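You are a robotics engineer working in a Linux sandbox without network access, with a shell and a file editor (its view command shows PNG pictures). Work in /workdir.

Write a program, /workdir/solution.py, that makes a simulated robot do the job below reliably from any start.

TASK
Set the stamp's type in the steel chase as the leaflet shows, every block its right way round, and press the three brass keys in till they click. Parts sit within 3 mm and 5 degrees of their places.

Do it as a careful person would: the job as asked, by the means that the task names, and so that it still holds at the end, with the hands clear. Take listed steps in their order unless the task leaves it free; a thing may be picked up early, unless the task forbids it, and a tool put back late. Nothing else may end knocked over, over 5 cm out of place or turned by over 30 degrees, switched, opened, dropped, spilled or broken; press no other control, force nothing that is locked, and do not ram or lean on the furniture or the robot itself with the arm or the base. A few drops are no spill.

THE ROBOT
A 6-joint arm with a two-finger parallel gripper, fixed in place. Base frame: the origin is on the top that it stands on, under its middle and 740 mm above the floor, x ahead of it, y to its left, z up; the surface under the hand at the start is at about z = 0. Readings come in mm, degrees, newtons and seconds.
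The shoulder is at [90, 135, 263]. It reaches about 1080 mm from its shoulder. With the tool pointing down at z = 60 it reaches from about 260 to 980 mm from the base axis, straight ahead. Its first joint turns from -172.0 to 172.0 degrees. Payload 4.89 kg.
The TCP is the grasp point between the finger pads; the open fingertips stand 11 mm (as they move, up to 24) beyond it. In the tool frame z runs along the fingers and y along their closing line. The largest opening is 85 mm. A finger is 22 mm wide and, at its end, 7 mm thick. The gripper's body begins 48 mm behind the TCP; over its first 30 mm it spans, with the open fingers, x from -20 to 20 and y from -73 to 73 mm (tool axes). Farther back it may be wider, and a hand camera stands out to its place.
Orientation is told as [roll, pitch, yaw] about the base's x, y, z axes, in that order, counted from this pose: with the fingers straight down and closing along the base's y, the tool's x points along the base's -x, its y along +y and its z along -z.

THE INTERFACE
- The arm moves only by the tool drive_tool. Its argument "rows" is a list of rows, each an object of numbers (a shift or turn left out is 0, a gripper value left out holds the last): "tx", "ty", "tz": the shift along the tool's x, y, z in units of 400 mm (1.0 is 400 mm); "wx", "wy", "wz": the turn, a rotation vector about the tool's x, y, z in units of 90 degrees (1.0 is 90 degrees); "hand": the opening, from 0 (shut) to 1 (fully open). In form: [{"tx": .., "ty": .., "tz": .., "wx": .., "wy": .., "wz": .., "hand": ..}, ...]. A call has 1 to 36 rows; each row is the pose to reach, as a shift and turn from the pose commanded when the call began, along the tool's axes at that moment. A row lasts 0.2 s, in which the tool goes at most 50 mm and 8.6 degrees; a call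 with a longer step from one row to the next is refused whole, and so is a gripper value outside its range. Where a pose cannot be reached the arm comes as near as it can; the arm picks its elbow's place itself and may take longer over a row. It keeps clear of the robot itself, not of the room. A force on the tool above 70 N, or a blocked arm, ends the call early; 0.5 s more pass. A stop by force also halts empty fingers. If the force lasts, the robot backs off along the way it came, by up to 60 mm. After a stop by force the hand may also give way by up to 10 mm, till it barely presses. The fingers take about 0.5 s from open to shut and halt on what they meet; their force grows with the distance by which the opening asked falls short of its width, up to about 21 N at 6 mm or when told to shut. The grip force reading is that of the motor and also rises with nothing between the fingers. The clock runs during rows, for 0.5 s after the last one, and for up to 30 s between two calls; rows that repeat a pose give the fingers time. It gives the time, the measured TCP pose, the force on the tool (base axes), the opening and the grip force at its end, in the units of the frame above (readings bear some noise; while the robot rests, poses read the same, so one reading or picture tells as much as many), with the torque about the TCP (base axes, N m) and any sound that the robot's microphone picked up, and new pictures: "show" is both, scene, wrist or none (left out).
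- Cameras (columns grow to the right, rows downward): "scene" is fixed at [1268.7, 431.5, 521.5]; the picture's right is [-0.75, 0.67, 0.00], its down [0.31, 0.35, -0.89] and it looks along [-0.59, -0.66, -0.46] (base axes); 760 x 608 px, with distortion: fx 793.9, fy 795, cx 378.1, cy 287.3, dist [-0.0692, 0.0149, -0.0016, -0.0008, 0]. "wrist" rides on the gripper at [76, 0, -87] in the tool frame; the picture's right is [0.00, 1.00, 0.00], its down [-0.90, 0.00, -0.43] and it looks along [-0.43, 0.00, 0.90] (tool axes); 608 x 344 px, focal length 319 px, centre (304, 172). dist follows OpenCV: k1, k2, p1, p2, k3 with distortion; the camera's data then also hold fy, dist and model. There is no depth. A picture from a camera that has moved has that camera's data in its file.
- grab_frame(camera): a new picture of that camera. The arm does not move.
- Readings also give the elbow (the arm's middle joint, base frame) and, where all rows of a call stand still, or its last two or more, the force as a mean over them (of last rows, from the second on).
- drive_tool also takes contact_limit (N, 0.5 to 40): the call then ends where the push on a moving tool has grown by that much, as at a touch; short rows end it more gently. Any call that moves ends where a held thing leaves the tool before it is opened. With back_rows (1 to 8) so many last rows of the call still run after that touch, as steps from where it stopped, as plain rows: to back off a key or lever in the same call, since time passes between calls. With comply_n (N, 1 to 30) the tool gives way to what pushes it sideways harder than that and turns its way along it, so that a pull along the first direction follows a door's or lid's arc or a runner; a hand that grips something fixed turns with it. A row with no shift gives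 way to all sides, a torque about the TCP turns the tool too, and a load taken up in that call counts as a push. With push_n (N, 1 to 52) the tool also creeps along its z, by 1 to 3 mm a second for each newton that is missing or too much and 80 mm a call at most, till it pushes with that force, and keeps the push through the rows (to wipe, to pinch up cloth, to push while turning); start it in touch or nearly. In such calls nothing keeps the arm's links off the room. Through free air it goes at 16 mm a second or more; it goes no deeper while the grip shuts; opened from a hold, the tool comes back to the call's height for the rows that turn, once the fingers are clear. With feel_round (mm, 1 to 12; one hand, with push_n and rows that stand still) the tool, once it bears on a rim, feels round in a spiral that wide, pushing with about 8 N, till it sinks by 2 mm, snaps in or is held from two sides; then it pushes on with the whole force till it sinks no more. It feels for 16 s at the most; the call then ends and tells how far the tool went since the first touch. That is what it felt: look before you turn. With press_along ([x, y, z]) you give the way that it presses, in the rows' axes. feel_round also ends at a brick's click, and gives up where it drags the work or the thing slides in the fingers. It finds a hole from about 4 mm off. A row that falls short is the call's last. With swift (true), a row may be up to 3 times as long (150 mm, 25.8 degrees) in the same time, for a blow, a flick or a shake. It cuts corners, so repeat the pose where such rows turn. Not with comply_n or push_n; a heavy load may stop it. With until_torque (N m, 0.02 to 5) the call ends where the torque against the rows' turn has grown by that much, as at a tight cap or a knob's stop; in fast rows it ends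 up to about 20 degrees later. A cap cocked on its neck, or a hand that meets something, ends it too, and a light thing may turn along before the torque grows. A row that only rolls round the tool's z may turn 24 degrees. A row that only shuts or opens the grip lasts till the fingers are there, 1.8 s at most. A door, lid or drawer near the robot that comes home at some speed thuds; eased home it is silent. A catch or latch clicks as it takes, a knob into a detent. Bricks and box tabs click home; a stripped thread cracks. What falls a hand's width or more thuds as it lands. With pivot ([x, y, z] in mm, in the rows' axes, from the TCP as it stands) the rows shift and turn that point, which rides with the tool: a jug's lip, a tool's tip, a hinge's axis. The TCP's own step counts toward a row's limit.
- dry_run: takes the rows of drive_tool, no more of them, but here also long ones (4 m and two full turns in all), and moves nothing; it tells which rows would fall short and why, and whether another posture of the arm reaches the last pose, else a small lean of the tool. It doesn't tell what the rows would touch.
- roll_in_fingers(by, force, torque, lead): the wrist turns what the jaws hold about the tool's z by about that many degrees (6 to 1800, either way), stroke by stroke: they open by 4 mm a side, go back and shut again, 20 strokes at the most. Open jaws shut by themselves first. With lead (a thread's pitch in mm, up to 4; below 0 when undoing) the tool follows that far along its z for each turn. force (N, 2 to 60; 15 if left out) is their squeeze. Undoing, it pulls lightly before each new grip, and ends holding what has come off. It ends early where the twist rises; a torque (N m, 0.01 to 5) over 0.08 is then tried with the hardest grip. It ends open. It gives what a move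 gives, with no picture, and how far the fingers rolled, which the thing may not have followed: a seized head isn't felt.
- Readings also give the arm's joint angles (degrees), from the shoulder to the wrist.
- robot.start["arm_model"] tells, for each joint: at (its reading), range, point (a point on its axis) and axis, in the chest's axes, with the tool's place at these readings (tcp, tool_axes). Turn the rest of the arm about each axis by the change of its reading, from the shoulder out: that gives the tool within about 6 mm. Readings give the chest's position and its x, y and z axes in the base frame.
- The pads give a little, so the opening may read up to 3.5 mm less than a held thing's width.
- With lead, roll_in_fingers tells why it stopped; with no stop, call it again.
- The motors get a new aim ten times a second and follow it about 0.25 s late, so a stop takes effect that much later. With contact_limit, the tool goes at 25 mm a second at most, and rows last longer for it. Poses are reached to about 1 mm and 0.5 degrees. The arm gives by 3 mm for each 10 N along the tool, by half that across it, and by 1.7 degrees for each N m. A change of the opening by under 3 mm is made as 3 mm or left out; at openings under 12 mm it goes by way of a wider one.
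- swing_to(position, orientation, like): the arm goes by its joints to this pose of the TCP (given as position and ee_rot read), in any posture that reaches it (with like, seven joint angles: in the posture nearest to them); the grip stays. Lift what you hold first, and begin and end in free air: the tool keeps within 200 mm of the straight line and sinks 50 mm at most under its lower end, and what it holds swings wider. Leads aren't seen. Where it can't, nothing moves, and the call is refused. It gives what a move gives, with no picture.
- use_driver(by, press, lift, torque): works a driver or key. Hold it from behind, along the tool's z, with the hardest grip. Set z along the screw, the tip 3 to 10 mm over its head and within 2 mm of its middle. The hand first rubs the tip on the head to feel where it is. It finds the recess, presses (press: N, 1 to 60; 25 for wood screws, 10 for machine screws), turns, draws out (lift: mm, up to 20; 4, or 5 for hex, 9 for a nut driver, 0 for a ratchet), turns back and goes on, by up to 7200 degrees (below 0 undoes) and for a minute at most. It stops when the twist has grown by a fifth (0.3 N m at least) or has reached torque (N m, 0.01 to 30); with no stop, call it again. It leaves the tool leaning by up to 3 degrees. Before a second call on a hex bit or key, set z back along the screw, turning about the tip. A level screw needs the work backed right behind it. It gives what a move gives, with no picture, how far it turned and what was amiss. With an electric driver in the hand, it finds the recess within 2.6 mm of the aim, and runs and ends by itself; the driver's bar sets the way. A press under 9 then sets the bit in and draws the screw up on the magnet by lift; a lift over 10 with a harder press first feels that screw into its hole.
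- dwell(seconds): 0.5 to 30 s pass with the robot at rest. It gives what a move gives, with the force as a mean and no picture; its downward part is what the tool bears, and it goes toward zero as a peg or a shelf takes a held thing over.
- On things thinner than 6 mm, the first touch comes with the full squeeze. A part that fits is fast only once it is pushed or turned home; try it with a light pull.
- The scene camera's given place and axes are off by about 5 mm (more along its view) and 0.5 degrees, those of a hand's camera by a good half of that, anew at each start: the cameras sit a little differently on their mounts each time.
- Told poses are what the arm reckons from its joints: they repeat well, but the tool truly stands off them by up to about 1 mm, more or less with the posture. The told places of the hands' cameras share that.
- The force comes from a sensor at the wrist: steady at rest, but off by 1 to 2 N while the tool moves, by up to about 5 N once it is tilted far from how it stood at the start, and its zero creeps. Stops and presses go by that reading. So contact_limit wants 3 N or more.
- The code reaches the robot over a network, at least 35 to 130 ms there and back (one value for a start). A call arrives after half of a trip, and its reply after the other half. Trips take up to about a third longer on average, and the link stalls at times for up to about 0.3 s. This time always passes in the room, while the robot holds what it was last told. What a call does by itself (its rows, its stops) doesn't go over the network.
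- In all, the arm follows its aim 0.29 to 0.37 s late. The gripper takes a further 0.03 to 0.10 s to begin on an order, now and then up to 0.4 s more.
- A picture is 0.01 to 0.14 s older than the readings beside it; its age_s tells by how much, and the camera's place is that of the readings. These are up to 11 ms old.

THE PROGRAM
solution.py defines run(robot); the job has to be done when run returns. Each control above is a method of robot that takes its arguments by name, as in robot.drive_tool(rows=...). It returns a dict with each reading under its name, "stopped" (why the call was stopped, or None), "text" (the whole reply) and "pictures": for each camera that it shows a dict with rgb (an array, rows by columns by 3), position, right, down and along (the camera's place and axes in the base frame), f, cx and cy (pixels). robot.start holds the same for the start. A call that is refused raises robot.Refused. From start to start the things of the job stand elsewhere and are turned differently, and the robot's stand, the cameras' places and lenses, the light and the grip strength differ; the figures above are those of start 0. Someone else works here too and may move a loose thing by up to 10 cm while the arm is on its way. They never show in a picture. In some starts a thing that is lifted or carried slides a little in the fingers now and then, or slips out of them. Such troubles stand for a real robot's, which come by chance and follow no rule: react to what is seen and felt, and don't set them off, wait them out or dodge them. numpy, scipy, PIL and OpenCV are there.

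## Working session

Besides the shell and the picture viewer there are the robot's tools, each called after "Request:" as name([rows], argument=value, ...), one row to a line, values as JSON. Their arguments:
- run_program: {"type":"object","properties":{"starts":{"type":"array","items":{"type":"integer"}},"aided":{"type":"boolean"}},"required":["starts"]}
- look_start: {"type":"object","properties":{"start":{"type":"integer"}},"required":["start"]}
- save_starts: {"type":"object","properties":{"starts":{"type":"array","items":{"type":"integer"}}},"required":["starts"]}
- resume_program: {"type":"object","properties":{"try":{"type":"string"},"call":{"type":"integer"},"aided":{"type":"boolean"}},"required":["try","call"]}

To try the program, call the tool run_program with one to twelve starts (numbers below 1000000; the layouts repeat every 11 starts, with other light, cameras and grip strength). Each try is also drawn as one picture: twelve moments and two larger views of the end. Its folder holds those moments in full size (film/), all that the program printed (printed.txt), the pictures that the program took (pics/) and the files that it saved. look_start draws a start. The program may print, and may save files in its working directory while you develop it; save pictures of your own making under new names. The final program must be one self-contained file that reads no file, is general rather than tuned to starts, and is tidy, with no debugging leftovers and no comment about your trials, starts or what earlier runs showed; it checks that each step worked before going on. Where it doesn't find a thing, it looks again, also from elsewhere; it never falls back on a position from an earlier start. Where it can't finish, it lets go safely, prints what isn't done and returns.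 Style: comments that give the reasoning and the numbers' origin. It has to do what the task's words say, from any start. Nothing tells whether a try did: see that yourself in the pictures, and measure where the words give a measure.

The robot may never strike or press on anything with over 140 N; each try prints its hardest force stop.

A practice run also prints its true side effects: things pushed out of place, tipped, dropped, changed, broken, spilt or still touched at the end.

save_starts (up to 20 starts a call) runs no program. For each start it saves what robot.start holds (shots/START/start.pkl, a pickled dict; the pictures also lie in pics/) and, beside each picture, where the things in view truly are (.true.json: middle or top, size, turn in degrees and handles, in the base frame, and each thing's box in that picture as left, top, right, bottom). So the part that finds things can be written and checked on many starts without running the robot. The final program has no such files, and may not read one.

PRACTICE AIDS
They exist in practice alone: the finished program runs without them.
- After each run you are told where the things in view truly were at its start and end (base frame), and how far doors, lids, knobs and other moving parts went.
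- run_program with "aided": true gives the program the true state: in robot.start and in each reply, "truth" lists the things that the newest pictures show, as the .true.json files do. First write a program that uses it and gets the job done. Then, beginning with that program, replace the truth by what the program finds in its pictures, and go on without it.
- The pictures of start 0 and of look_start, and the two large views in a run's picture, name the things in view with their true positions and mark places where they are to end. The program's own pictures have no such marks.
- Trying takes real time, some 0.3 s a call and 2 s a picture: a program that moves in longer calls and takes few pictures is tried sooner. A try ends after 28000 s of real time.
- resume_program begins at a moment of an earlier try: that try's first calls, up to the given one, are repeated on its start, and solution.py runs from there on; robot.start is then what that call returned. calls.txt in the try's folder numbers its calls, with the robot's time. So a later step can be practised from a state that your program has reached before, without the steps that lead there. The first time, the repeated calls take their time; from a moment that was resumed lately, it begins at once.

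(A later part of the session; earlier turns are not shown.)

View /workdir/v/sc0.png

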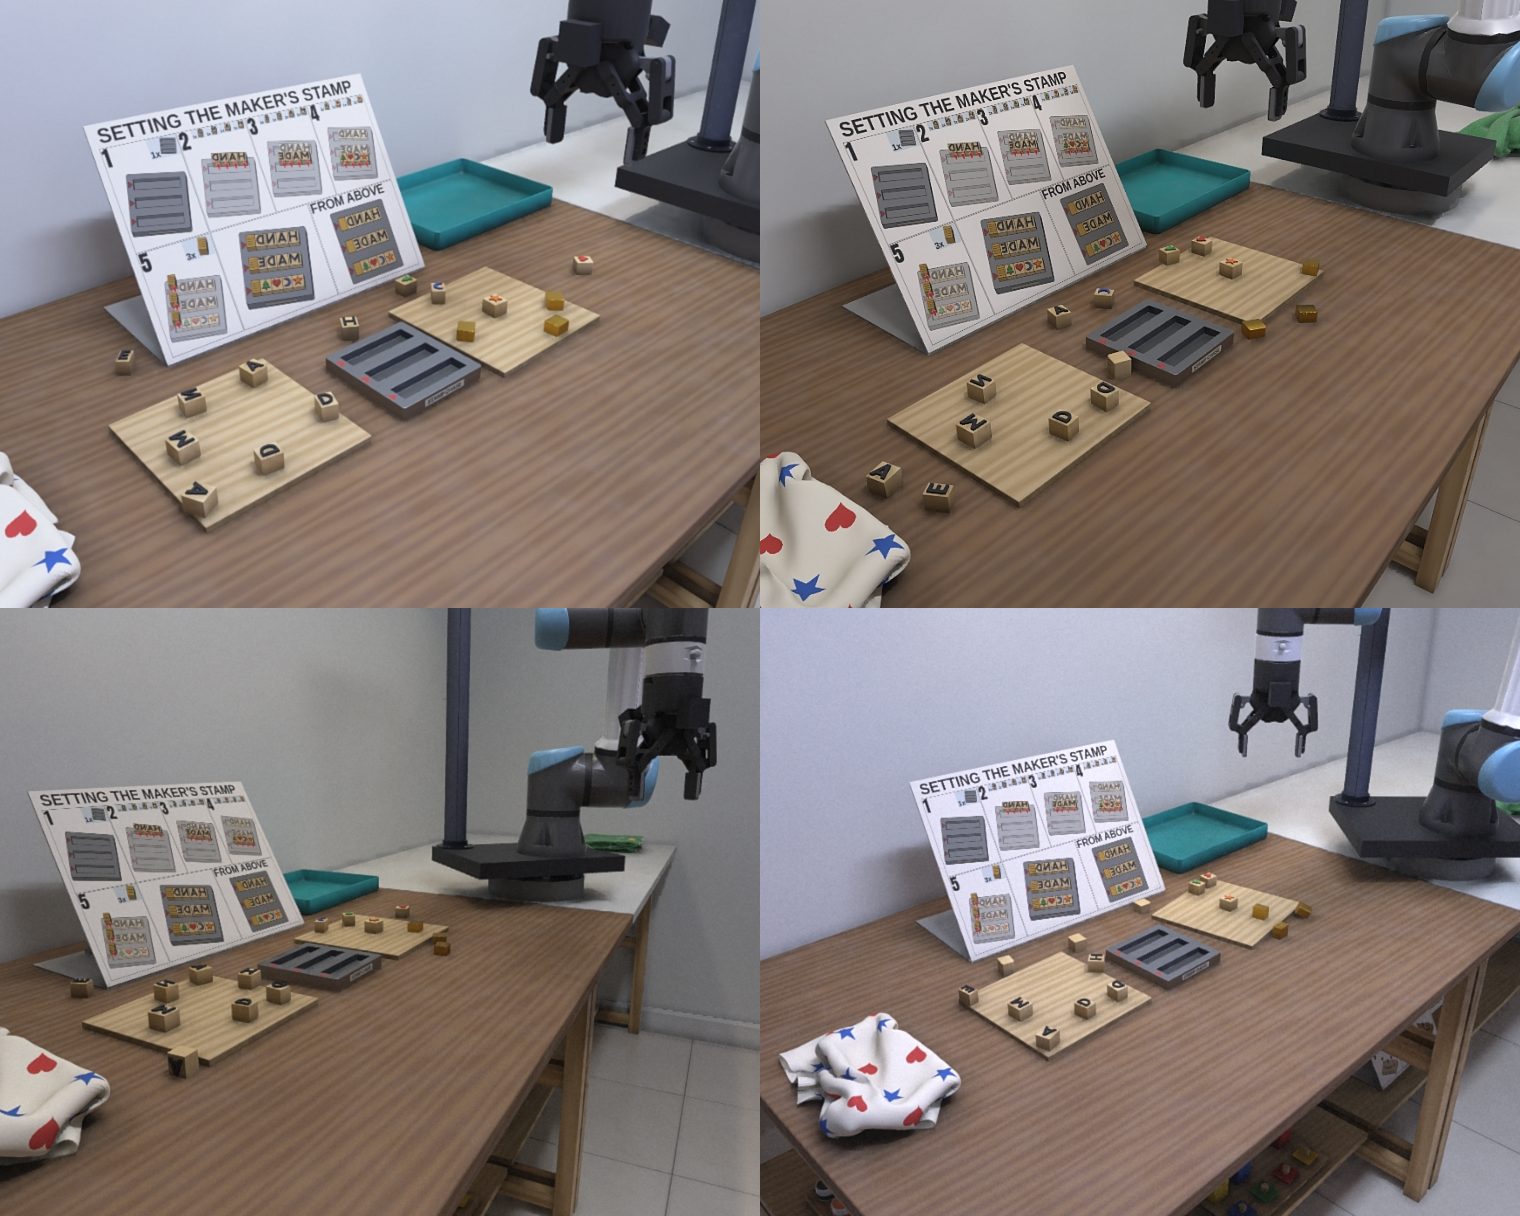

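View /workdir/v/sc1.png

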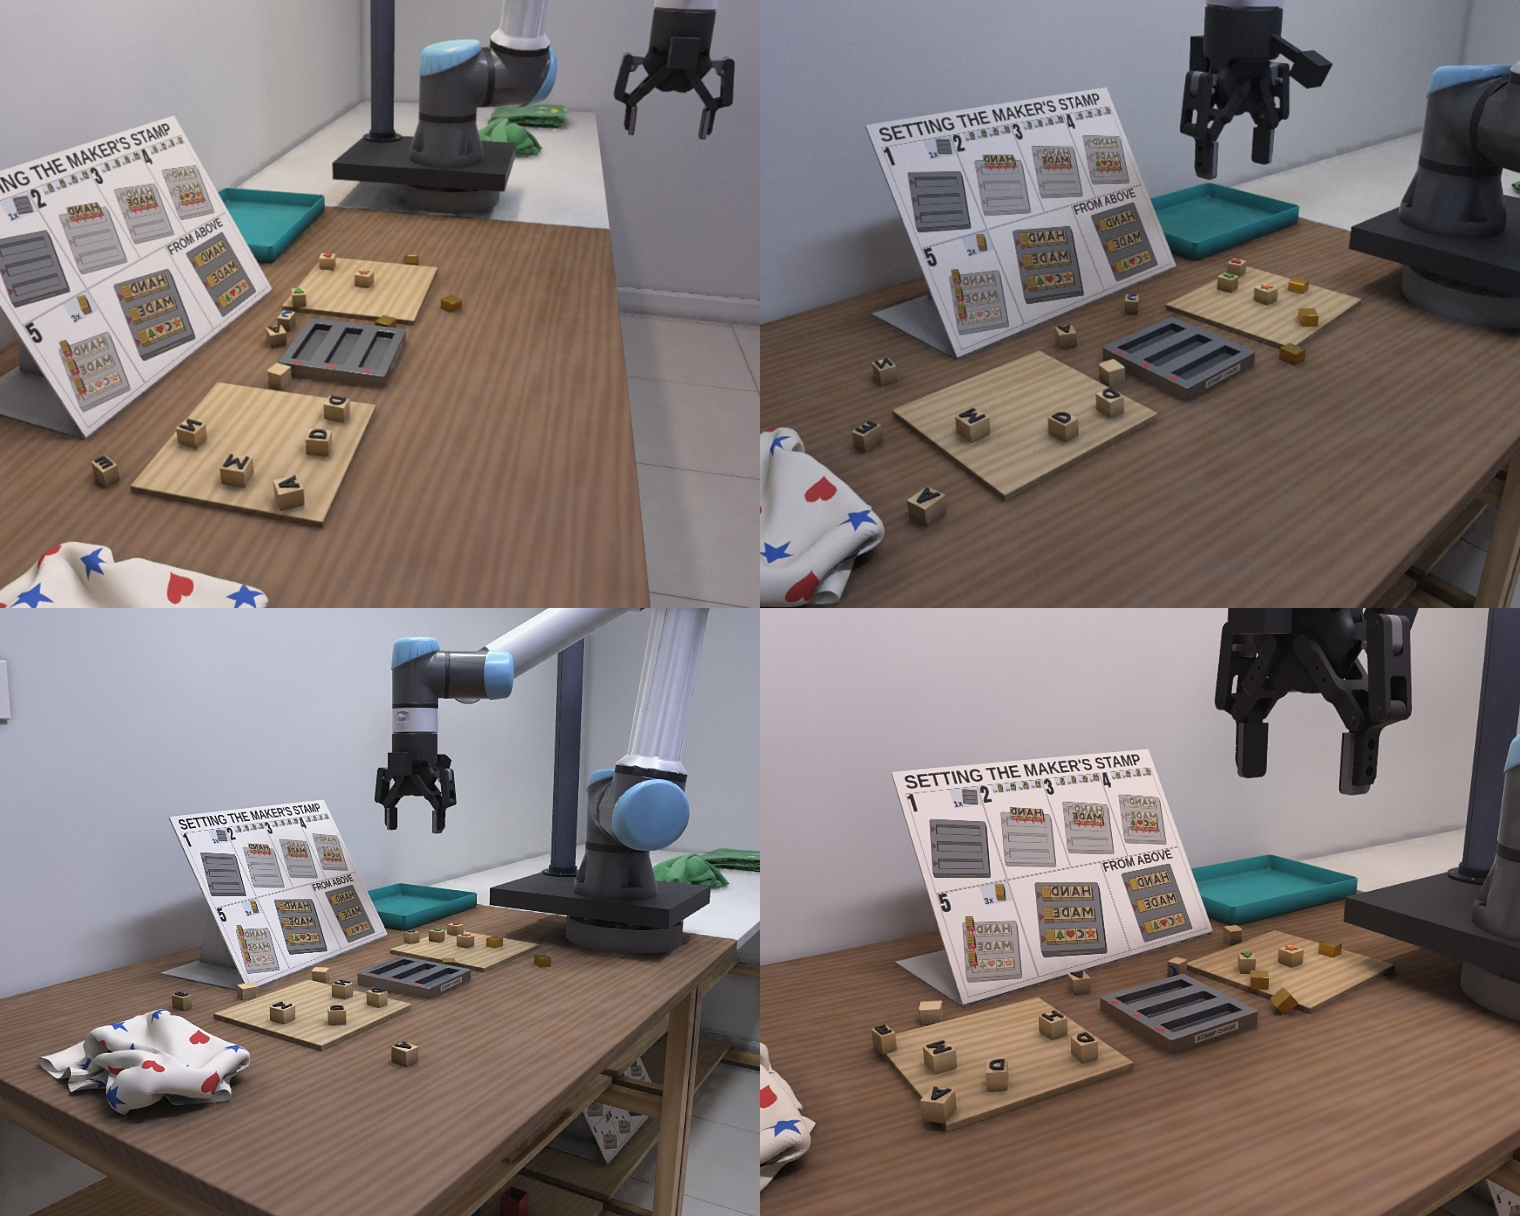

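View /workdir/v/sc2.png

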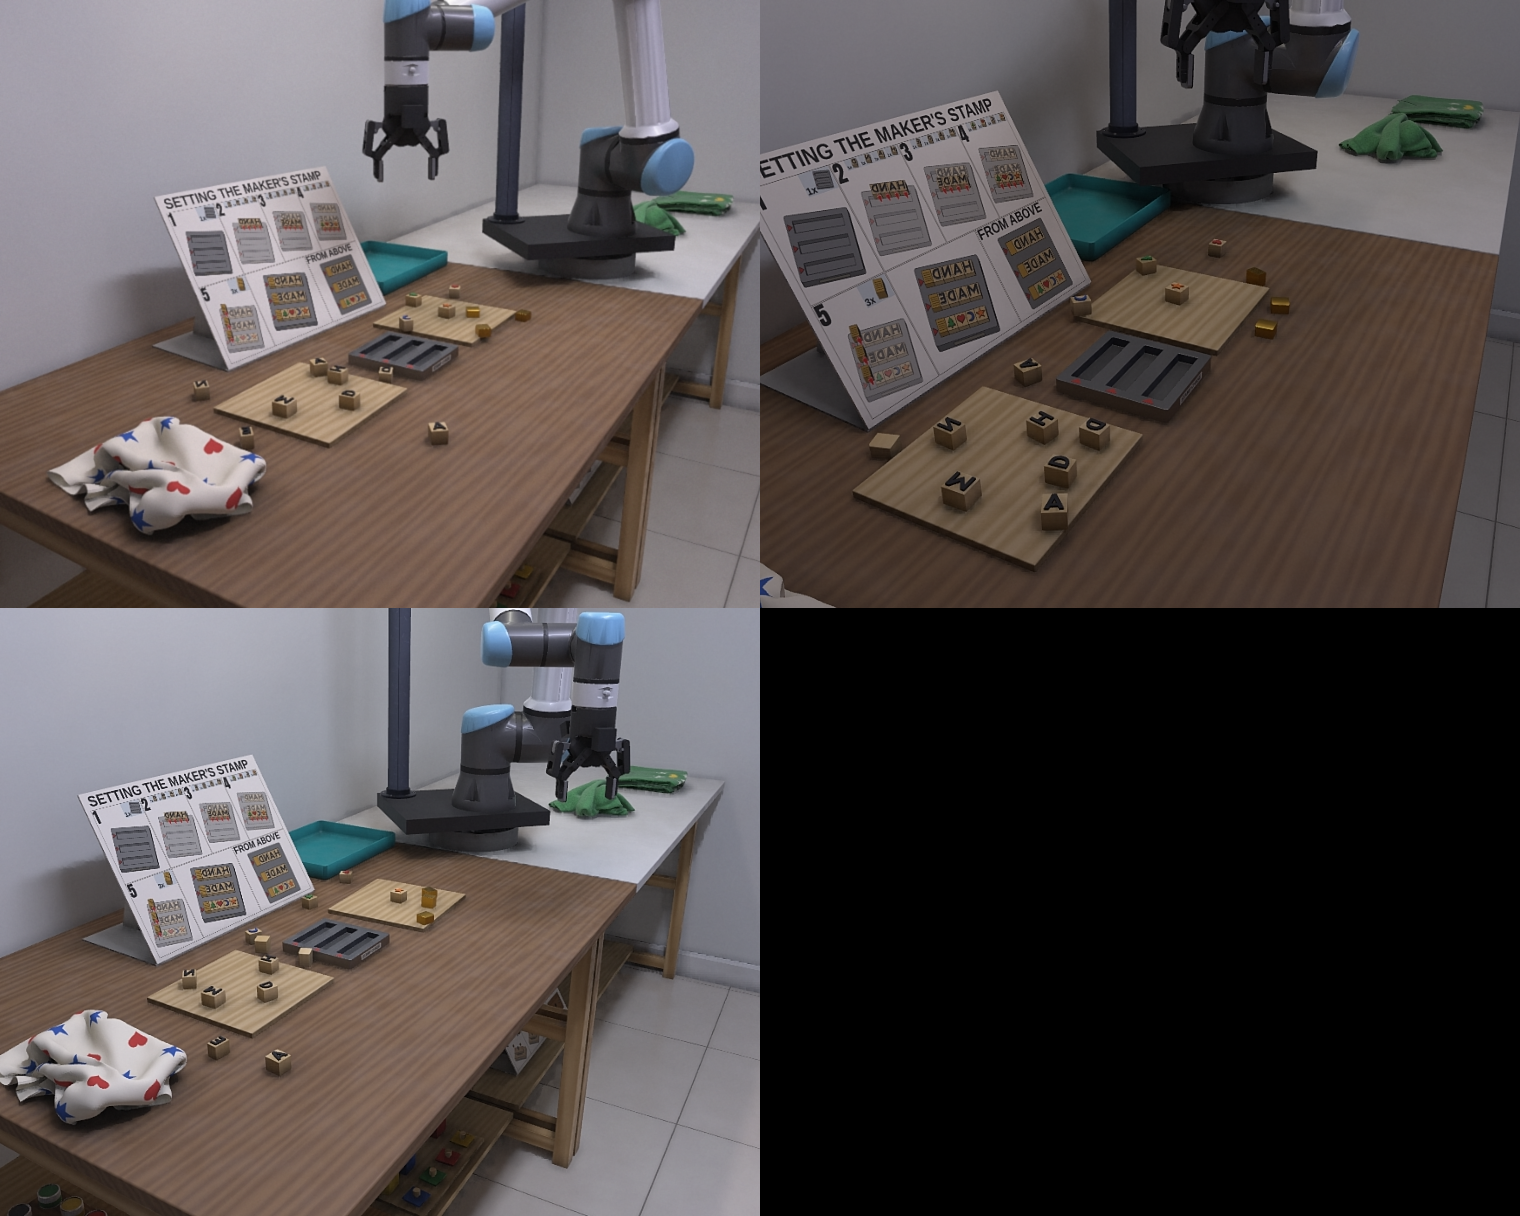

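View /workdir/v/wr.png

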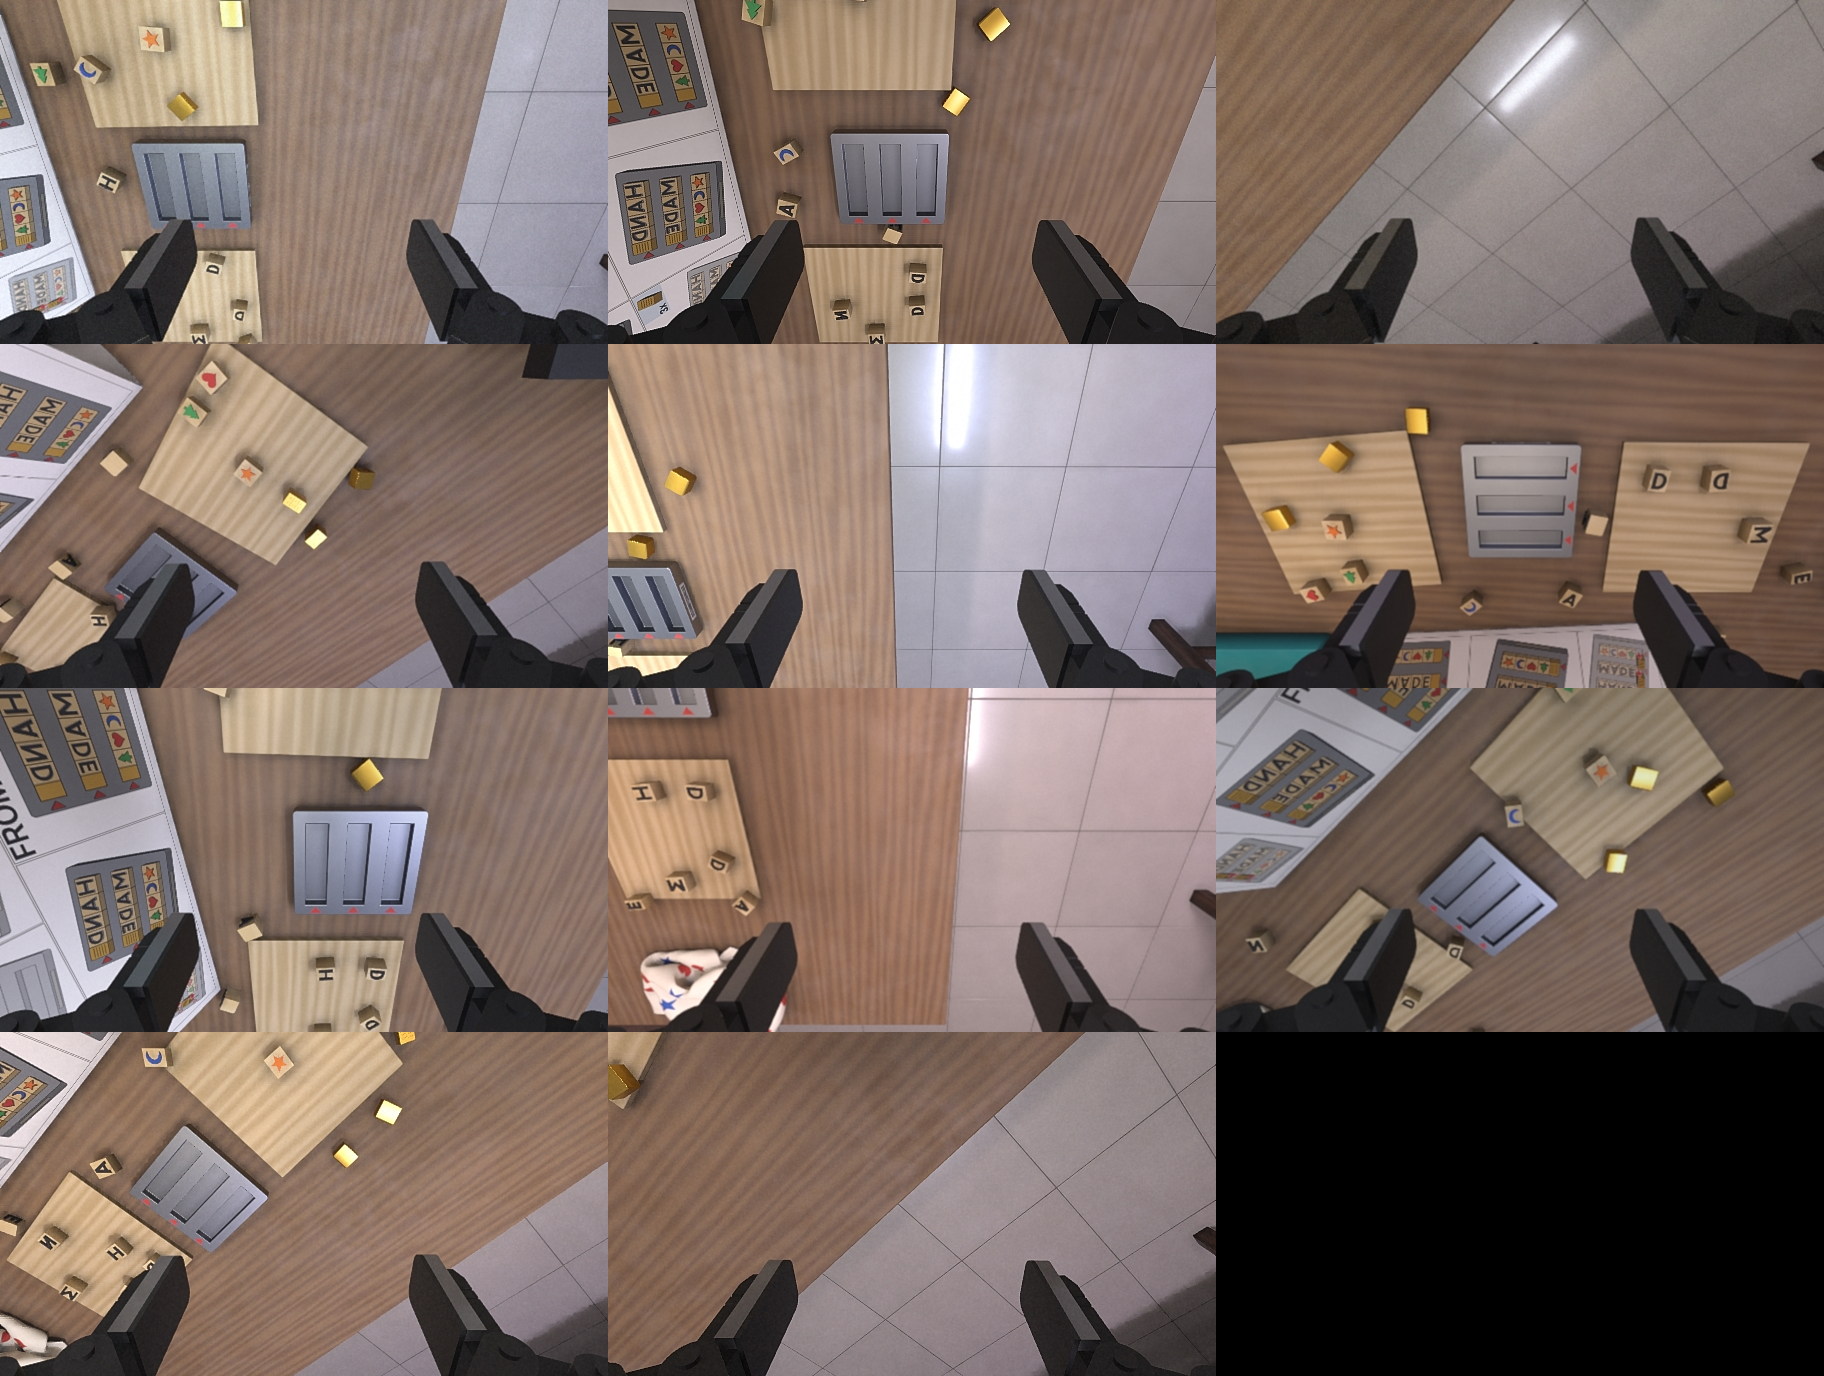

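```bash
cd /workdir; python3 -c "
import json,pickle,numpy as np
for i in range(11):
    d=pickle.load(open(f'shots/{i}/start.pkl','rb'))
    s=d['pictures']['scene']; w=d['pictures']['wrist']
    print('==',i,d['position'],d['ee_rot'],d['joint angles'],'cam',s['position'],s['f'],'wf',w['f'], [k for k in w if k not in('rgb','position','right','down','along','f','cx','cy','age_s')])
    seen={}
    for c in ('scene','wrist'):
        for t in json.load(open(f'shots/{i}/pics/000_{c}.true.json'))['things']:
            seen[(t['name'],tuple(t.get('centre',[])))]=t
    for t in seen.values():
        print('  ',t['name'].replace('letter ','').replace(' block',''),[int(x) for x in t['centre']],int(t['yaw']),t['tilt'],[int(x) for x in t['foot_top_z']],{k:v for k,v in t.items() if k not in('name','centre','yaw','tilt','foot_top_z','box','size')} or '', end=';')
    print()
"
```

```text
== 0 [601.3, 18.5, 292.6] [0.0, 0.0, 0.0] [-12.4, 8.4, 0.0, 103.9, 112.3, 90.0, -12.3] cam [1268.7  431.5  521.5] 793.9 wf 318.9 []
   h [712, -232, 12] -32 0 [0, 23] ;   a [1022, -77, 21] 26 0 [9, 32] ;   n [950, -214, 21] 82 0 [9, 32] ;   d [846, -111, 21] -19 0 [9, 32] ;   m [996, -153, 21] -88 0 [9, 32] ;   a [868, -217, 21] -174 0 [9, 32] ;   d [941, -82, 21] 78 0 [9, 32] ;   e [963, -349, 12] -40 0 [0, 23] ;   star [541, -137, 21] 175 0 [9, 32] ;   moon [572, -212, 21] -41 0 [9, 32] ;   heart [336, -141, 12] -129 0 [0, 23] ;   tree [577, -269, 12] -90 0 [0, 23] ;   brass key [614, -122, 17] -38 90 [9, 25] ;   brass key [518, -54, 17] 93 90 [9, 25] ;   brass key [467, -96, 17] -27 90 [9, 25] ;   ornament board [541, -137, 5] -179 0 [0, 9] ;
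== 1 [613.4, 4.9, 286.8] [0.0, -0.1, 0.1] [-13.5, 10.2, 0.0, 102.7, 113.0, 90.0, -13.6] cam [1390.2  463.1  509.8] 781.8 wf 318.9 []
   h [800, -23, 12] -114 90 [0, 24] ;   a [1093, -71, 12] 103 0 [0, 23] ;   n [941, -103, 21] -174 0 [9, 32] ;   d [868, 11, 21] 175 0 [9, 32] ;   m [996, -53, 21] -88 0 [9, 32] ;   a [760, -158, 12] 162 0 [0, 23] ;   d [932, 11, 21] 6 0 [9, 32] ;   e [1076, -11, 12] 31 0 [0, 23] ;   star [512, -53, 21] 174 0 [9, 32] ;   moon [684, -146, 12] -151 0 [0, 23] ;   heart [474, -129, 21] -179 0 [9, 32] ;   tree [532, -148, 21] -107 0 [9, 32] ;   brass key [624, 53, 8] -123 90 [0, 16] ;   brass key [545, 86, 8] -138 90 [0, 16] ;   brass key [429, 33, 17] -83 90 [9, 25] ;   steel chase [722, -23, 10] 180 0 [0, 19] ;
== 2 [586.9, -150.6, 262.9] [0.0, 0.0, 0.0] [-30.1, 11.0, 0.0, 105.6, 116.6, 90.0, -30.1] cam [1325.1 -776.2  307.7] 645.0 wf 318.9 []
   h [486, -706, 21] -128 0 [9, 32] ;   a [697, -792, 12] -130 90 [0, 24] ;   n [506, -812, 21] -49 0 [9, 32] ;   d [551, -676, 21] 130 0 [9, 32] ;   m [596, -812, 21] -133 0 [9, 32] ;   a [449, -768, 21] 29 0 [9, 32] ;   d [596, -722, 21] -39 0 [9, 32] ;   e [438, -923, 12] -21 0 [0, 23] ;   star [266, -471, 21] 129 0 [9, 32] ;   moon [234, -558, 21] -118 0 [9, 32] ;   heart [143, -377, 12] -33 0 [0, 23] ;   tree [206, -501, 21] 87 0 [9, 32] ;   brass key [392, -393, 8] -126 90 [0, 16] ;   brass key [338, -376, 8] -89 90 [0, 16] ;   brass key [278, -398, 17] -136 90 [9, 25] ;
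== 3 [213.1, -411.6, 290.3] [0.0, 0.0, 0.0] [-87.4, -5.7, 0.0, 118.8, 113.1, 90.0, -87.3] cam [1528.7 -641.8  633.4] 793.9 wf 318.9 []
   h [466, -702, 21] -3 0 [9, 32] ;   a [665, -758, 21] -119 0 [9, 32] ;   n [461, -843, 12] -59 90 [0, 24] ;   d [547, -668, 21] 131 0 [9, 32] ;   m [595, -803, 21] -132 0 [9, 32] ;   a [385, -736, 11] 22 90 [0, 22] ;   d [593, -712, 21] -38 0 [9, 32] ;   e [560, -882, 21] 142 0 [9, 32] ;   star [250, -474, 21] 139 0 [9, 32] ;   moon [241, -630, 9] 38 90 [0, 18] ;   heart [151, -502, 21] -140 0 [9, 32] ;   tree [184, -527, 21] -41 0 [9, 32] ;   brass key [341, -395, 11] 47 0 [0, 22] ;   brass key [287, -422, 20] 145 0 [9, 31] ;   brass key [264, -341, 12] 79 90 [0, 24] ;   ornament board [250, -474, 5] 145 0 [0, 9] ;
== 4 [495.3, 362.5, 276.3] [0.0, 0.1, 0.1] [26.1, 12.6, 0.0, 101.4, 113.9, 90.0, 26.0] cam [1520.7  226.9  480.9] 731.0 wf 318.9 []
   h [806, -81, 12] -103 90 [0, 24] ;   a [1014, 8, 21] -145 0 [9, 32] ;   n [951, -125, 21] -10 0 [9, 32] ;   d [868, 11, 21] 175 0 [9, 32] ;   m [996, -53, 21] -88 0 [9, 32] ;   a [709, -123, 12] -54 0 [0, 23] ;   d [932, 11, 21] 6 0 [9, 32] ;   e [1021, -187, 12] 152 0 [0, 23] ;   star [512, -53, 21] 174 0 [9, 32] ;   moon [662, -126, 12] -91 0 [0, 23] ;   heart [459, -130, 21] 7 0 [9, 32] ;   tree [602, -129, 21] 113 0 [9, 32] ;   brass key [633, 11, 8] 75 90 [0, 16] ;   brass key [544, 90, 8] 55 90 [0, 16] ;   brass key [400, -1, 12] -172 118 [0, 24] ;
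== 5 [105.8, 471.9, 262.1] [0.0, 0.0, 0.0] [68.0, 1.1, 0.0, 116.8, 118.0, 90.0, 68.1] cam [-383.1 1114.2  455.4] 787.4 wf 318.9 []
   h [197, 559, 11] -97 90 [0, 21] ;   a [134, 842, 12] 12 0 [0, 23] ;   n [379, 748, 12] 82 0 [0, 23] ;   d [139, 618, 21] -95 0 [9, 32] ;   m [203, 746, 21] 2 0 [9, 32] ;   a [304, 538, 12] 63 0 [0, 23] ;   d [139, 682, 21] 96 0 [9, 32] ;   e [270, 827, 12] -164 0 [0, 23] ;   star [199, 261, 21] -91 0 [9, 32] ;   moon [318, 407, 12] 42 0 [0, 23] ;   heart [291, 210, 21] 15 0 [9, 32] ;   tree [263, 266, 21] -80 0 [9, 32] ;   brass key [81, 365, 8] -93 90 [0, 16] ;   brass key [118, 277, 17] 52 90 [9, 25] ;   brass key [190, 194, 17] 120 90 [9, 25] ;   steel chase [173, 472, 10] -90 0 [0, 19] ;
== 6 [393.0, -228.8, 243.7] [0.0, 0.0, 0.0] [-53.9, -7.7, 0.0, 128.1, 120.4, 90.0, -53.9] cam [1487.2  508.4  377.9] 793.9 wf 318.9 []
   h [618, -203, 21] -176 0 [9, 32] ;   a [748, 1, 12] -8 0 [0, 23] ;   n [686, -335, 10] -122 90 [0, 20] ;   d [618, -139, 21] 175 0 [9, 32] ;   m [746, -203, 21] -88 0 [9, 32] ;   a [559, -296, 11] 104 90 [0, 22] ;   d [709, -138, 21] 43 0 [9, 32] ;   e [779, -373, 12] 1 0 [0, 23] ;   star [257, -206, 21] 172 0 [9, 32] ;   moon [292, -302, 21] 70 0 [9, 32] ;   heart [191, -268, 21] -4 0 [9, 32] ;   tree [255, -270, 21] -177 0 [9, 32] ;   brass key [375, -169, 8] -50 90 [0, 16] ;   brass key [260, -50, 8] 138 90 [0, 16] ;   brass key [224, -163, 17] 90 90 [9, 25] ;   steel chase [472, -173, 10] 180 0 [0, 19] ;
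== 7 [554.4, 69.8, 326.5] [0.0, 0.0, 0.0] [-7.5, 1.0, 0.0, 106.7, 107.7, 90.0, -7.5] cam [942.  433.5 384.1] 793.9 wf 318.9 []
   h [568, -253, 21] -176 0 [9, 32] ;   a [731, -169, 21] -48 0 [9, 32] ;   n [656, -381, 10] 171 90 [0, 20] ;   d [568, -189, 21] 175 0 [9, 32] ;   m [696, -253, 21] -88 0 [9, 32] ;   a [473, -357, 12] -14 0 [0, 23] ;   d [665, -188, 21] 151 0 [9, 32] ;   e [729, -323, 21] 6 0 [9, 32] ;   star [206, -255, 21] -177 0 [9, 32] ;   moon [345, -322, 12] 109 90 [0, 24] ;   heart [197, -380, 12] -15 90 [0, 24] ;   tree [271, -270, 21] -36 0 [9, 32] ;   brass key [307, -167, 12] -23 48 [-1, 26] ;   brass key [293, -224, 17] 19 90 [9, 25] ;   brass key [133, -250, 17] -178 90 [9, 25] ;
== 8 [305.3, -519.4, 280.7] [0.0, 0.0, 0.0] [-78.2, 13.4, 0.0, 99.7, 113.0, 90.0, -78.2] cam [1627.6 -873.7  483. ] 793.9 wf 318.9 []
   h [541, -686, 21] 139 0 [9, 32] ;   a [740, -591, 12] 85 0 [0, 23] ;   n [529, -887, 12] -83 0 [0, 23] ;   d [540, -612, 12] 71 0 [0, 23] ;   m [632, -777, 21] -133 0 [9, 32] ;   a [503, -709, 21] 99 0 [9, 32] ;   d [632, -686, 21] -39 0 [9, 32] ;   e [695, -834, 12] 93 0 [0, 23] ;   star [289, -435, 21] 129 0 [9, 32] ;   moon [338, -526, 21] -82 0 [9, 32] ;   heart [148, -372, 12] 65 0 [0, 23] ;   tree [209, -477, 21] -50 0 [9, 32] ;   brass key [399, -404, 17] 41 90 [9, 25] ;   brass key [298, -387, 17] 0 90 [9, 25] ;   brass key [317, -293, 8] 41 90 [0, 16] ;   ornament board [289, -435, 5] 135 0 [0, 9] ;
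== 9 [538.3, -246.9, 321.4] [-0.1, 0.0, 0.0] [-41.7, 6.6, 0.0, 101.5, 108.2, 90.1, -41.7] cam [1349.4 -626.1  473.4] 767.9 wf 318.9 []
   h [720, -511, 21] -56 0 [9, 32] ;   a [844, -528, 21] 75 0 [9, 32] ;   n [702, -600, 21] -49 0 [9, 32] ;   d [747, -465, 21] 130 0 [9, 32] ;   m [792, -600, 21] -133 0 [9, 32] ;   a [597, -502, 12] -161 0 [0, 23] ;   d [792, -510, 21] -39 0 [9, 32] ;   e [686, -663, 8] 153 90 [0, 16] ;   star [474, -272, 21] 128 0 [9, 32] ;   moon [469, -405, 21] -1 0 [9, 32] ;   heart [323, -144, 12] -136 0 [0, 23] ;   tree [371, -280, 21] -171 0 [9, 32] ;   brass key [584, -192, 8] -42 90 [0, 16] ;   brass key [530, -143, 8] -23 90 [0, 16] ;   brass key [443, -136, 11] 109 0 [0, 22] ;   ornament board [474, -272, 5] 134 0 [0, 9] ;
== 10 [564.2, -11.0, 243.5] [0.0, 0.0, 0.0] [-16.7, 6.6, 0.0, 114.0, 120.6, 90.0, -16.6] cam [1788.6 -684.7  551. ] 793.9 wf 318.9 []
   h [647, -581, 21] 139 0 [9, 32] ;   a [918, -601, 12] 129 0 [0, 23] ;   n [670, -703, 21] 86 0 [9, 32] ;   d [615, -517, 12] 70 90 [0, 24] ;   m [738, -671, 21] -133 0 [9, 32] ;   a [547, -579, 12] 69 90 [0, 24] ;   d [739, -593, 21] -154 0 [9, 32] ;   e [865, -672, 12] 39 0 [0, 23] ;   star [397, -300, 21] 132 0 [9, 32] ;   moon [508, -591, 12] 23 0 [0, 23] ;   heart [239, -372, 12] -22 0 [0, 23] ;   tree [366, -469, 12] 34 0 [0, 23] ;   brass key [512, -282, 17] 34 90 [9, 25] ;   brass key [440, -253, 20] 138 0 [9, 31] ;   brass key [388, -235, 17] 86 90 [9, 25] ;   ornament board [397, -300, 5] 138 0 [0, 9] ;
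```

Request:
look_start(start=7)

```text
clock: 0.0
position: [554.4, 69.8, 326.5]
ee_rot: [0.0, 0.0, 0.0]
ft_force: [0.0, 0.0, 0.0]
ft_torque: [0.0, 0.0, 0.0]
finger_gap: 85.1
gripper_force: 0.1
joint angles: [-7.5, 1.0, 0.0, 106.7, 107.7, 90.0, -7.5]
elbow: [69.0, 6.0, 688.2]
chest position: [-0.0, -0.0, 263.1]
chest axes: [[1.0, 0.0, 0.0], [0.0, 1.0, 0.0], [0.0, 0.0, 1.0]]
pictures: runs/002_start7/pics/000_scene.png, runs/002_start7/pics/000_wrist.png
```

View /workdir/runs/002_start7/pics/000_scene.png

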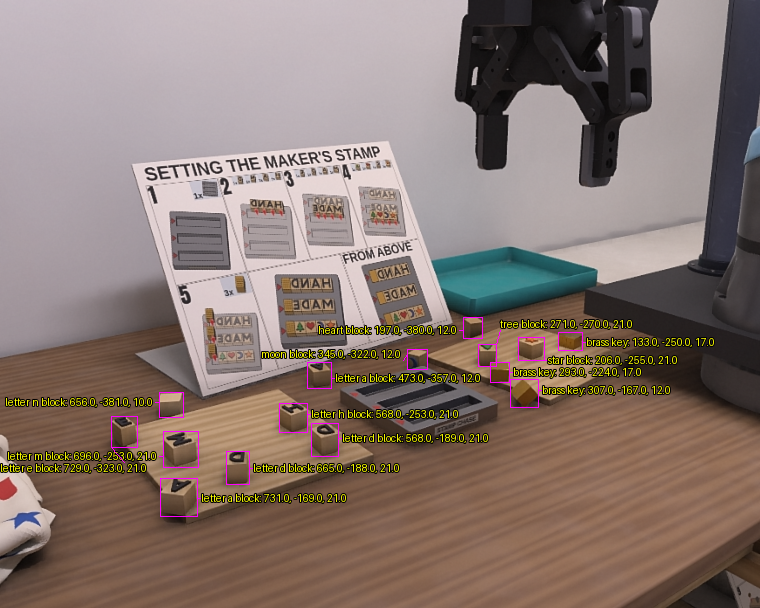

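```bash
cd /workdir; python3 -c "
import cv2,numpy as np
im=cv2.imread('shots/7/pics/000_scene.png')
cv2.imwrite('v/a.png',cv2.resize(im[130:410,120:470],None,fx=4,fy=4,interpolation=cv2.INTER_CUBIC))
"; grep -o '"name": "steel chase[^}]*}' shots/*/pics/*.true.json | head -3; grep -oh '"name": "[^"]*"' shots/*/pics/*.true.json | sort | uniq -c
```

```text
shots/1/pics/000_scene.true.json:"name": "steel chase", "centre": [722.0, -23.0, 10.0], "size": [126.0, 138.0, 19.0], "yaw": 180.0, "tilt": 0, "foot_top_z": [0.0, 19.0], "box": [326, 299, 474, 387]}
shots/1/pics/000_wrist.true.json:"name": "steel chase", "centre": [722.0, -23.0, 10.0], "size": [126.0, 138.0, 19.0], "yaw": 180.0, "tilt": 0, "foot_top_z": [0.0, 19.0], "box": [222, 129, 341, 224]}
shots/5/pics/000_scene.true.json:"name": "steel chase", "centre": [173.0, 472.0, 10.0], "size": [126.0, 138.0, 19.0], "yaw": -90.0, "tilt": 0, "foot_top_z": [0.0, 19.0], "box": [342, 317, 495, 401]}
     66 "name": "brass key"
     22 "name": "heart block"
     44 "name": "letter a block"
     44 "name": "letter d block"
     22 "name": "letter e block"
     22 "name": "letter h block"
     22 "name": "letter m block"
     22 "name": "letter n block"
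     22 "name": "moon block"
     10 "name": "ornament board"
     22 "name": "star block"
      6 "name": "steel chase"
     22 "name": "tree block"
```

View /workdir/v/a.png

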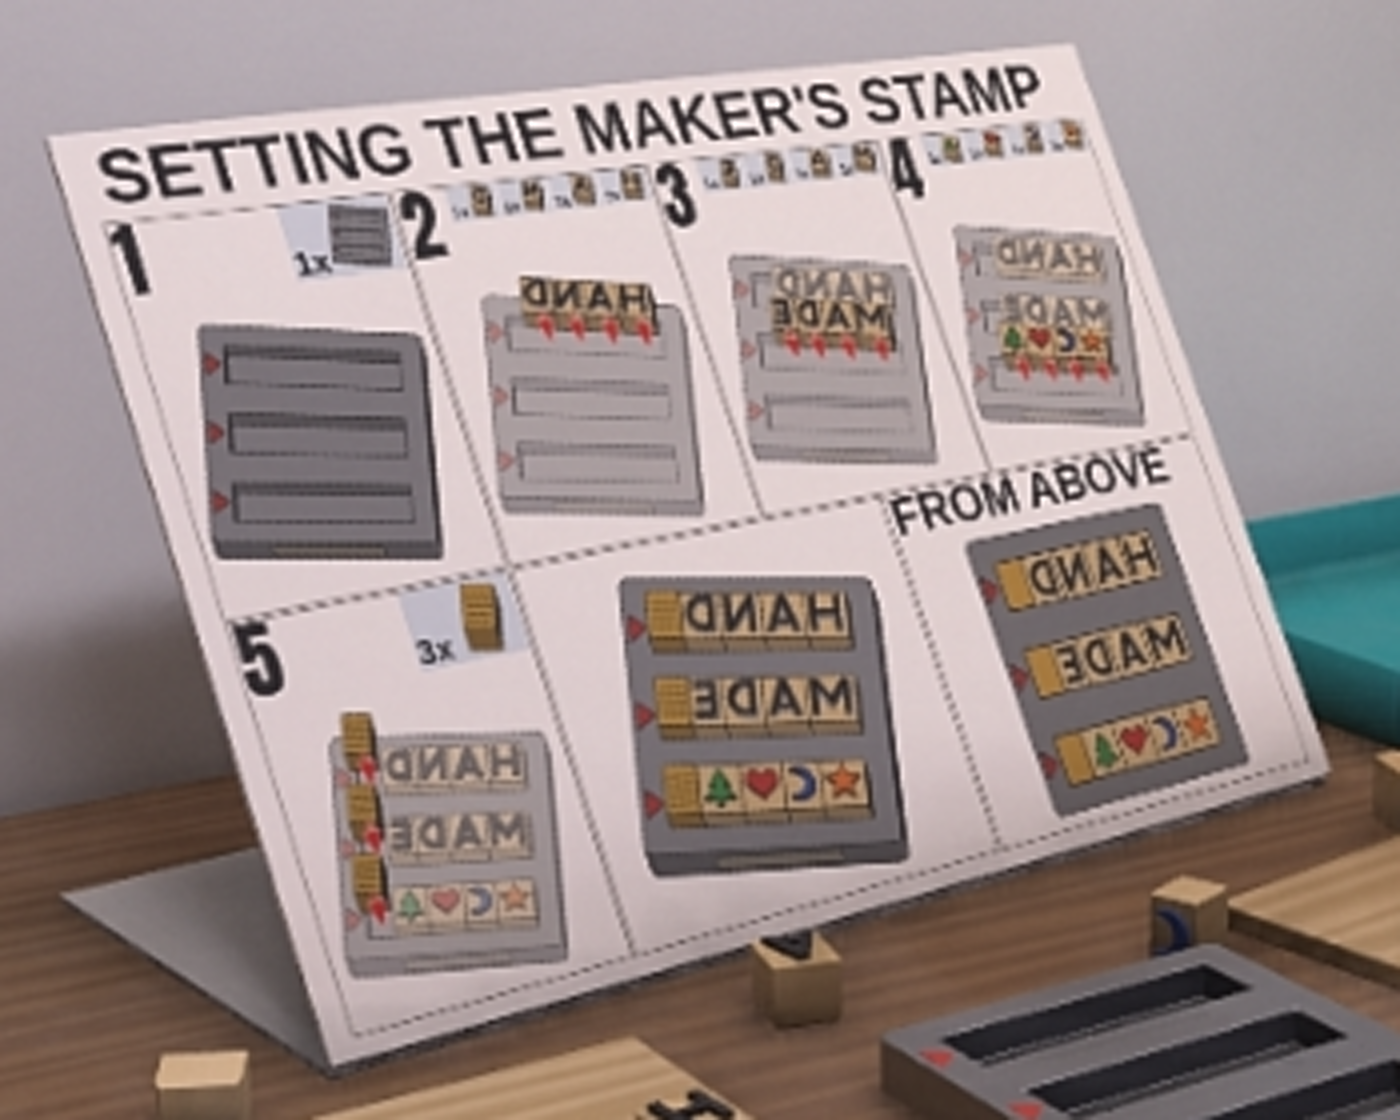

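```bash
mkdir -p /workdir/dev; cd /workdir; cat > dev/base.py <<'EOF'
import numpy as np, cv2, pickle, time
from scipy.spatial.transform import Rotation as Rot
R0=np.diag([-1.,1,-1])
def rz(a): return Rot.from_euler('z',a,degrees=True).as_matrix()
def ry(a): return Rot.from_euler('y',a,degrees=True).as_matrix()
def rx(a): return Rot.from_euler('x',a,degrees=True).as_matrix()
CAM_P=np.array([76,0,-87.]); 
class Arm:
    def __init__(s,robot):
        s.r=robot; s.last=robot.start; s.sync(); s.log=[]; s.hand=1.0
    def meas(s):
        return np.array(s.last['position'],float), Rot.from_euler('xyz',s.last['ee_rot'],degrees=True).as_matrix()@R0
    def sync(s):
        s.p,s.R=s.meas()
    def go(s,p,R=None,hand=None,step=45,show=None,hold=0,**kw):
        p=np.array(p,float); R=s.R if R is None else R
        while True:
            d=s.R.T@(p-s.p); w=Rot.from_matrix(s.R.T@R).as_rotvec(degrees=True)
            n=max(1,int(np.ceil(max(np.linalg.norm(d)/step,np.linalg.norm(w)/8.))))
            m=min(n,36-hold)
            rows=[]
            for i in list(range(1,m+1))+[m]*hold:
                f=i/n
                row=dict(zip(('tx','ty','tz','wx','wy','wz'),map(float,list(d*f/400)+list(w*f/90))))
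                if hand is not None: row['hand']=float(hand)
                rows.append(row)
            k=dict(kw)
            if show and m==n: k['show']=show
            s.last=s.r.drive_tool(rows=rows,**k)
            s.p=s.p+s.R@d*m/n; s.R=s.R@Rot.from_rotvec(w*m/n,degrees=True).as_matrix()
            if s.last['stopped']:
                print('stopped',s.last['stopped']); s.sync(); break
            if m==n: break
        if show: s.log.append({k:v for k,v in s.last.items()})
        return s.last
    def look(s,pt,yaw,dist,tilt=0,show='wrist',hand=None):
        """put the camera's axis through pt"""
        R=rz(yaw)@ry(tilt)@R0
        al=R@np.array([-.43,0,.9028])
        return s.go(np.array(pt)-al*dist-R@CAM_P,R,show=show,hold=2,hand=hand)
    def save(s):
        pickle.dump(s.log,open('log.pkl','wb'))
EOF
cat dev/base.py > solution.py; cat >> solution.py <<'EOF'
def run(robot):
    a=Arm(robot)
    print(robot.start.keys())
    import os,sys
    print(os.getcwd(), os.listdir('.'), os.cpu_count())
    def rep(n):
        p,R=a.meas(); print(n,np.round(a.p,1),p-a.p,Rot.from_matrix(a.R.T@R).as_rotvec(degrees=True).round(2),a.last['joint angles'],a.last['ft_force'],a.last['clock'])
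    a.look([722,-23,19],0,190); rep('chase'); print(a.last['text']); print(a.last.keys())
    a.look([722,-23,19],90,190); rep('chase')
    a.look([722,-23,19],-90,190); rep('chase')
    a.look([722,-23,19],-90,170,tilt=25); rep('chase')
    for yaw in (-150,-90,-30,30,90,150):
        a.look([545,86,8],yaw,160); rep('key')
    a.look([545,86,8],-48,150,tilt=-25); rep('key')
    a.look([545,86,8],-138,150,tilt=-25); rep('key')
    a.look([545,86,8],42,150,tilt=-25); rep('key')
    a.look([545,86,8],132,150,tilt=-25); rep('key')
    a.look([545,86,8],0,250)
    a.look([500,-120,25],-90,190); rep('orn')
    a.look([900,11,25],-90,180); rep('d')
    a.look([970,-70,25],0,180); rep('mn')
    a.look([800,-23,12],0,180); rep('h')
    a.look([700,-100,12],-90,400); rep('far')
    a.look([680,-330,100],-90,300,tilt=-15); rep('leaflet')
    a.save()
EOF
```

```text
(no output)
```

Request:
run_program(starts=[1], aided=true)

```text
start 1: the program ran to its end; ended at 61 s after 21 calls; force stops 0; side effects: none; picture: runs/003_start1/film.png
truly, at the start (base frame, mm): letter h block middle [800.0, -23.0, 12.0], turned -114.0 degrees; letter a block middle [1093.0, -71.0, 12.0], turned 103.0 degrees; letter n block middle [941.0, -103.0, 21.0], turned -174.0 degrees; letter d block middle [868.0, 11.0, 21.0], turned 175.0 degrees; letter m block middle [996.0, -53.0, 21.0], turned -88.0 degrees; letter a block middle [760.0, -158.0, 12.0], turned 162.0 degrees; letter d block middle [932.0, 11.0, 21.0], turned 6.0 degrees; letter e block middle [1076.0, -11.0, 12.0], turned 31.0 degrees; star block middle [512.0, -53.0, 21.0], turned 174.0 degrees; moon block middle [684.0, -146.0, 12.0], turned -151.0 degrees; heart block middle [474.0, -129.0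, 21.0], turned -179.0 degrees; tree block middle [532.0, -148.0, 21.0], turned -107.0 degrees; brass key middle [624.0, 53.0, 8.0], turned -123.0 degrees; brass key middle [545.0, 86.0, 8.0], turned -138.0 degrees; brass key middle [429.0, 33.0, 17.0], turned -83.0 degrees; steel chase middle [722.0, -23.0, 10.0], turned 180.0 degrees
truly, at the end (base frame, mm): letter h block middle [800.0, -23.0, 12.0], turned -114.0 degrees; letter a block middle [1093.0, -71.0, 12.0], turned 103.0 degrees; letter n block middle [941.0, -103.0, 21.0], turned -174.0 degrees; letter d block middle [868.0, 11.0, 21.0], turned 175.0 degrees; letter m block middle [996.0, -53.0, 21.0], turned -88.0 degrees; letter a block middle [760.0, -158.0, 12.0], turned 162.0 degrees; letter d block middle [932.0, 11.0, 21.0], turned 6.0 degrees; letter e block middle [1076.0, -11.0, 12.0], turned 31.0 degrees; star block middle [512.0, -53.0, 21.0], turned 174.0 degrees; moon block middle [684.0, -146.0, 12.0], turned -151.0 degrees; heart block middle [474.0, -129.0, 21.0], turned -179.0 degrees; tree block middle [532.0, -148.0, 21.0], turned -107.0 degrees; brass key middle [624.0, 53.0, 8.0], turned -123.0 degrees; brass key middle [545.0, 86.0, 8.0], turned -138.0 degrees; brass key middle [429.0, 33.0, 17.0], turned -83.0 degrees; steel chase middle [722.0, -23.0, 10.0], turned 180.0 degrees
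4, -0.3] 11.3
chase [722.  -53.7  78. ] [ 0.3        -0.07773585  0.07787651] [ 0.14 -0.1  -0.09] [-24.6, 41.3, 0.0, 91.3, 121.6, 67.5, 63.1] [0.7, -0.2, -2.2] 13.2
key [538.8  82.4  65.4] [-0.16461709 -0.2         0.152     ] [-0.   0.   0.1] [-6.3, 24.4, 0.0, 126.4, 150.9, 90.0, 143.8] [0.2, -0.2, -0.2] 16.2
key [545.   78.8  65.4] [ 0.5   -0.1   -0.348] [ 0.  -0.1  0. ] [-6.5, 25.0, 0.0, 125.4, 150.5, 90.1, 83.4] [-0.6, 0.2, -0.3] 18.9
key [551.2  82.4  65.4] [-0.33538291  0.2        -0.148     ] [ 0.  -0.2  0.1] [-6.0, 25.5, 0.0, 124.5, 150.2, 90.0, 24.1] [-0.5, -0.6, -0.3] 21.6
key [551.2  89.6  65.4] [-0.43538291  0.         -0.148     ] [-0.  -0.2 -0.1] [-5.3, 25.6, 0.0, 124.4, 150.2, 89.9, -35.4] [0.0, -0.3, 0.1] 24.3
key [545.   93.2  65.4] [ 0.3    0.2   -0.048] [ 0.1 -0.2  0.1] [-4.9, 25.2, 0.0, 125.1, 150.3, 89.8, -94.8] [0.0, -0.1, -0.5] 27.0
key [538.8  89.6  65.4] [ 0.43538291  0.5        -0.148     ] [ 0.1 -0.1 -0.1] [-5.4, 24.6, 0.0, 126.1, 150.7, 89.9, -155.5] [0.2, -0.1, -0.1] 29.7
key [538.3  93.5  56.7] [ 0.41849731 -1.6616472   7.05646694] [ 30.04   4.44 135.79] [-2.6, 25.6, 0.0, 123.7, 147.2, 94.9, -175.2] [-0.4, -0.6, 0.3] 31.2
key [552.5  92.7  56.7] [-24.5616472  -10.01849731   4.85646694] [ 61.5   30.24 120.89] [-19.7, 30.0, 0.0, 144.3, 191.9, 65.2, -104.9] [1.0, 0.4, -1.8] 34.8
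key [537.5  79.3  56.7] [-7.9383528  14.31849731  3.55646694] [ -33.74   18.24 -127.98] [-2.1, 25.5, 0.0, 125.0, 148.0, 95.4, -175.3] [-0.2, -0.3, 0.1] 37.9
key [551.7  78.5  56.7] [-22.71849731  16.1616472    3.75646694] [-15.73  24.23 -39.53] [-1.6, 25.6, 0.0, 124.9, 148.0, 96.1, -175.3] [-0.4, -0.1, 0.4] 38.8
orn [ 500.  -114.3  109.5] [91.7   44.3   59.368] [-18.22 -16.19 -42.28] [-22.4, 14.7, 0.0, 130.9, 169.4, 89.1, 24.9] [-0.7, 0.7, -0.8] 46.8
d [900.   12.4 100.5] [-104.9    284.9     86.996] [-18.18 -16.09 -42.27] [16.5, 41.7, 0.0, 79.9, 141.0, 103.9, 61.3] [0.0, 0.3, -0.3] 50.0
mn [968.6 -70.  100.5] [-75.3   357.    128.596] [ 16.52 -18.25 -42.45] [13.9, 50.7, 0.0, 56.6, 127.5, 103.3, -31.6] [-0.7, 1.0, -0.2] 53.6
h [798.6 -23.   87.5] [-47.3   223.1    82.596] [ 16.52 -18.25 -42.45] [9.4, 34.5, 0.0, 96.7, 152.3, 101.7, -35.9] [0.0, 0.5, -0.5] 55.6
far [700.   -4.  286.1] [-104.4   176.4    41.08] [-18.27 -16.27 -42.38] [9.0, 3.6, 0.0, 112.9, 137.6, 101.4, 53.9] [0.0, 0.8, -0.1] 59.1
leaflet [ 680.  -231.2  263.9] [ 49.5        226.62463796 120.94160549] [-28.73 -16.16 -36.56] [-6.7, 12.3, 0.0, 101.8, 149.3, 104.5, 36.8] [-1.0, 0.7, -0.5] 61.4
```

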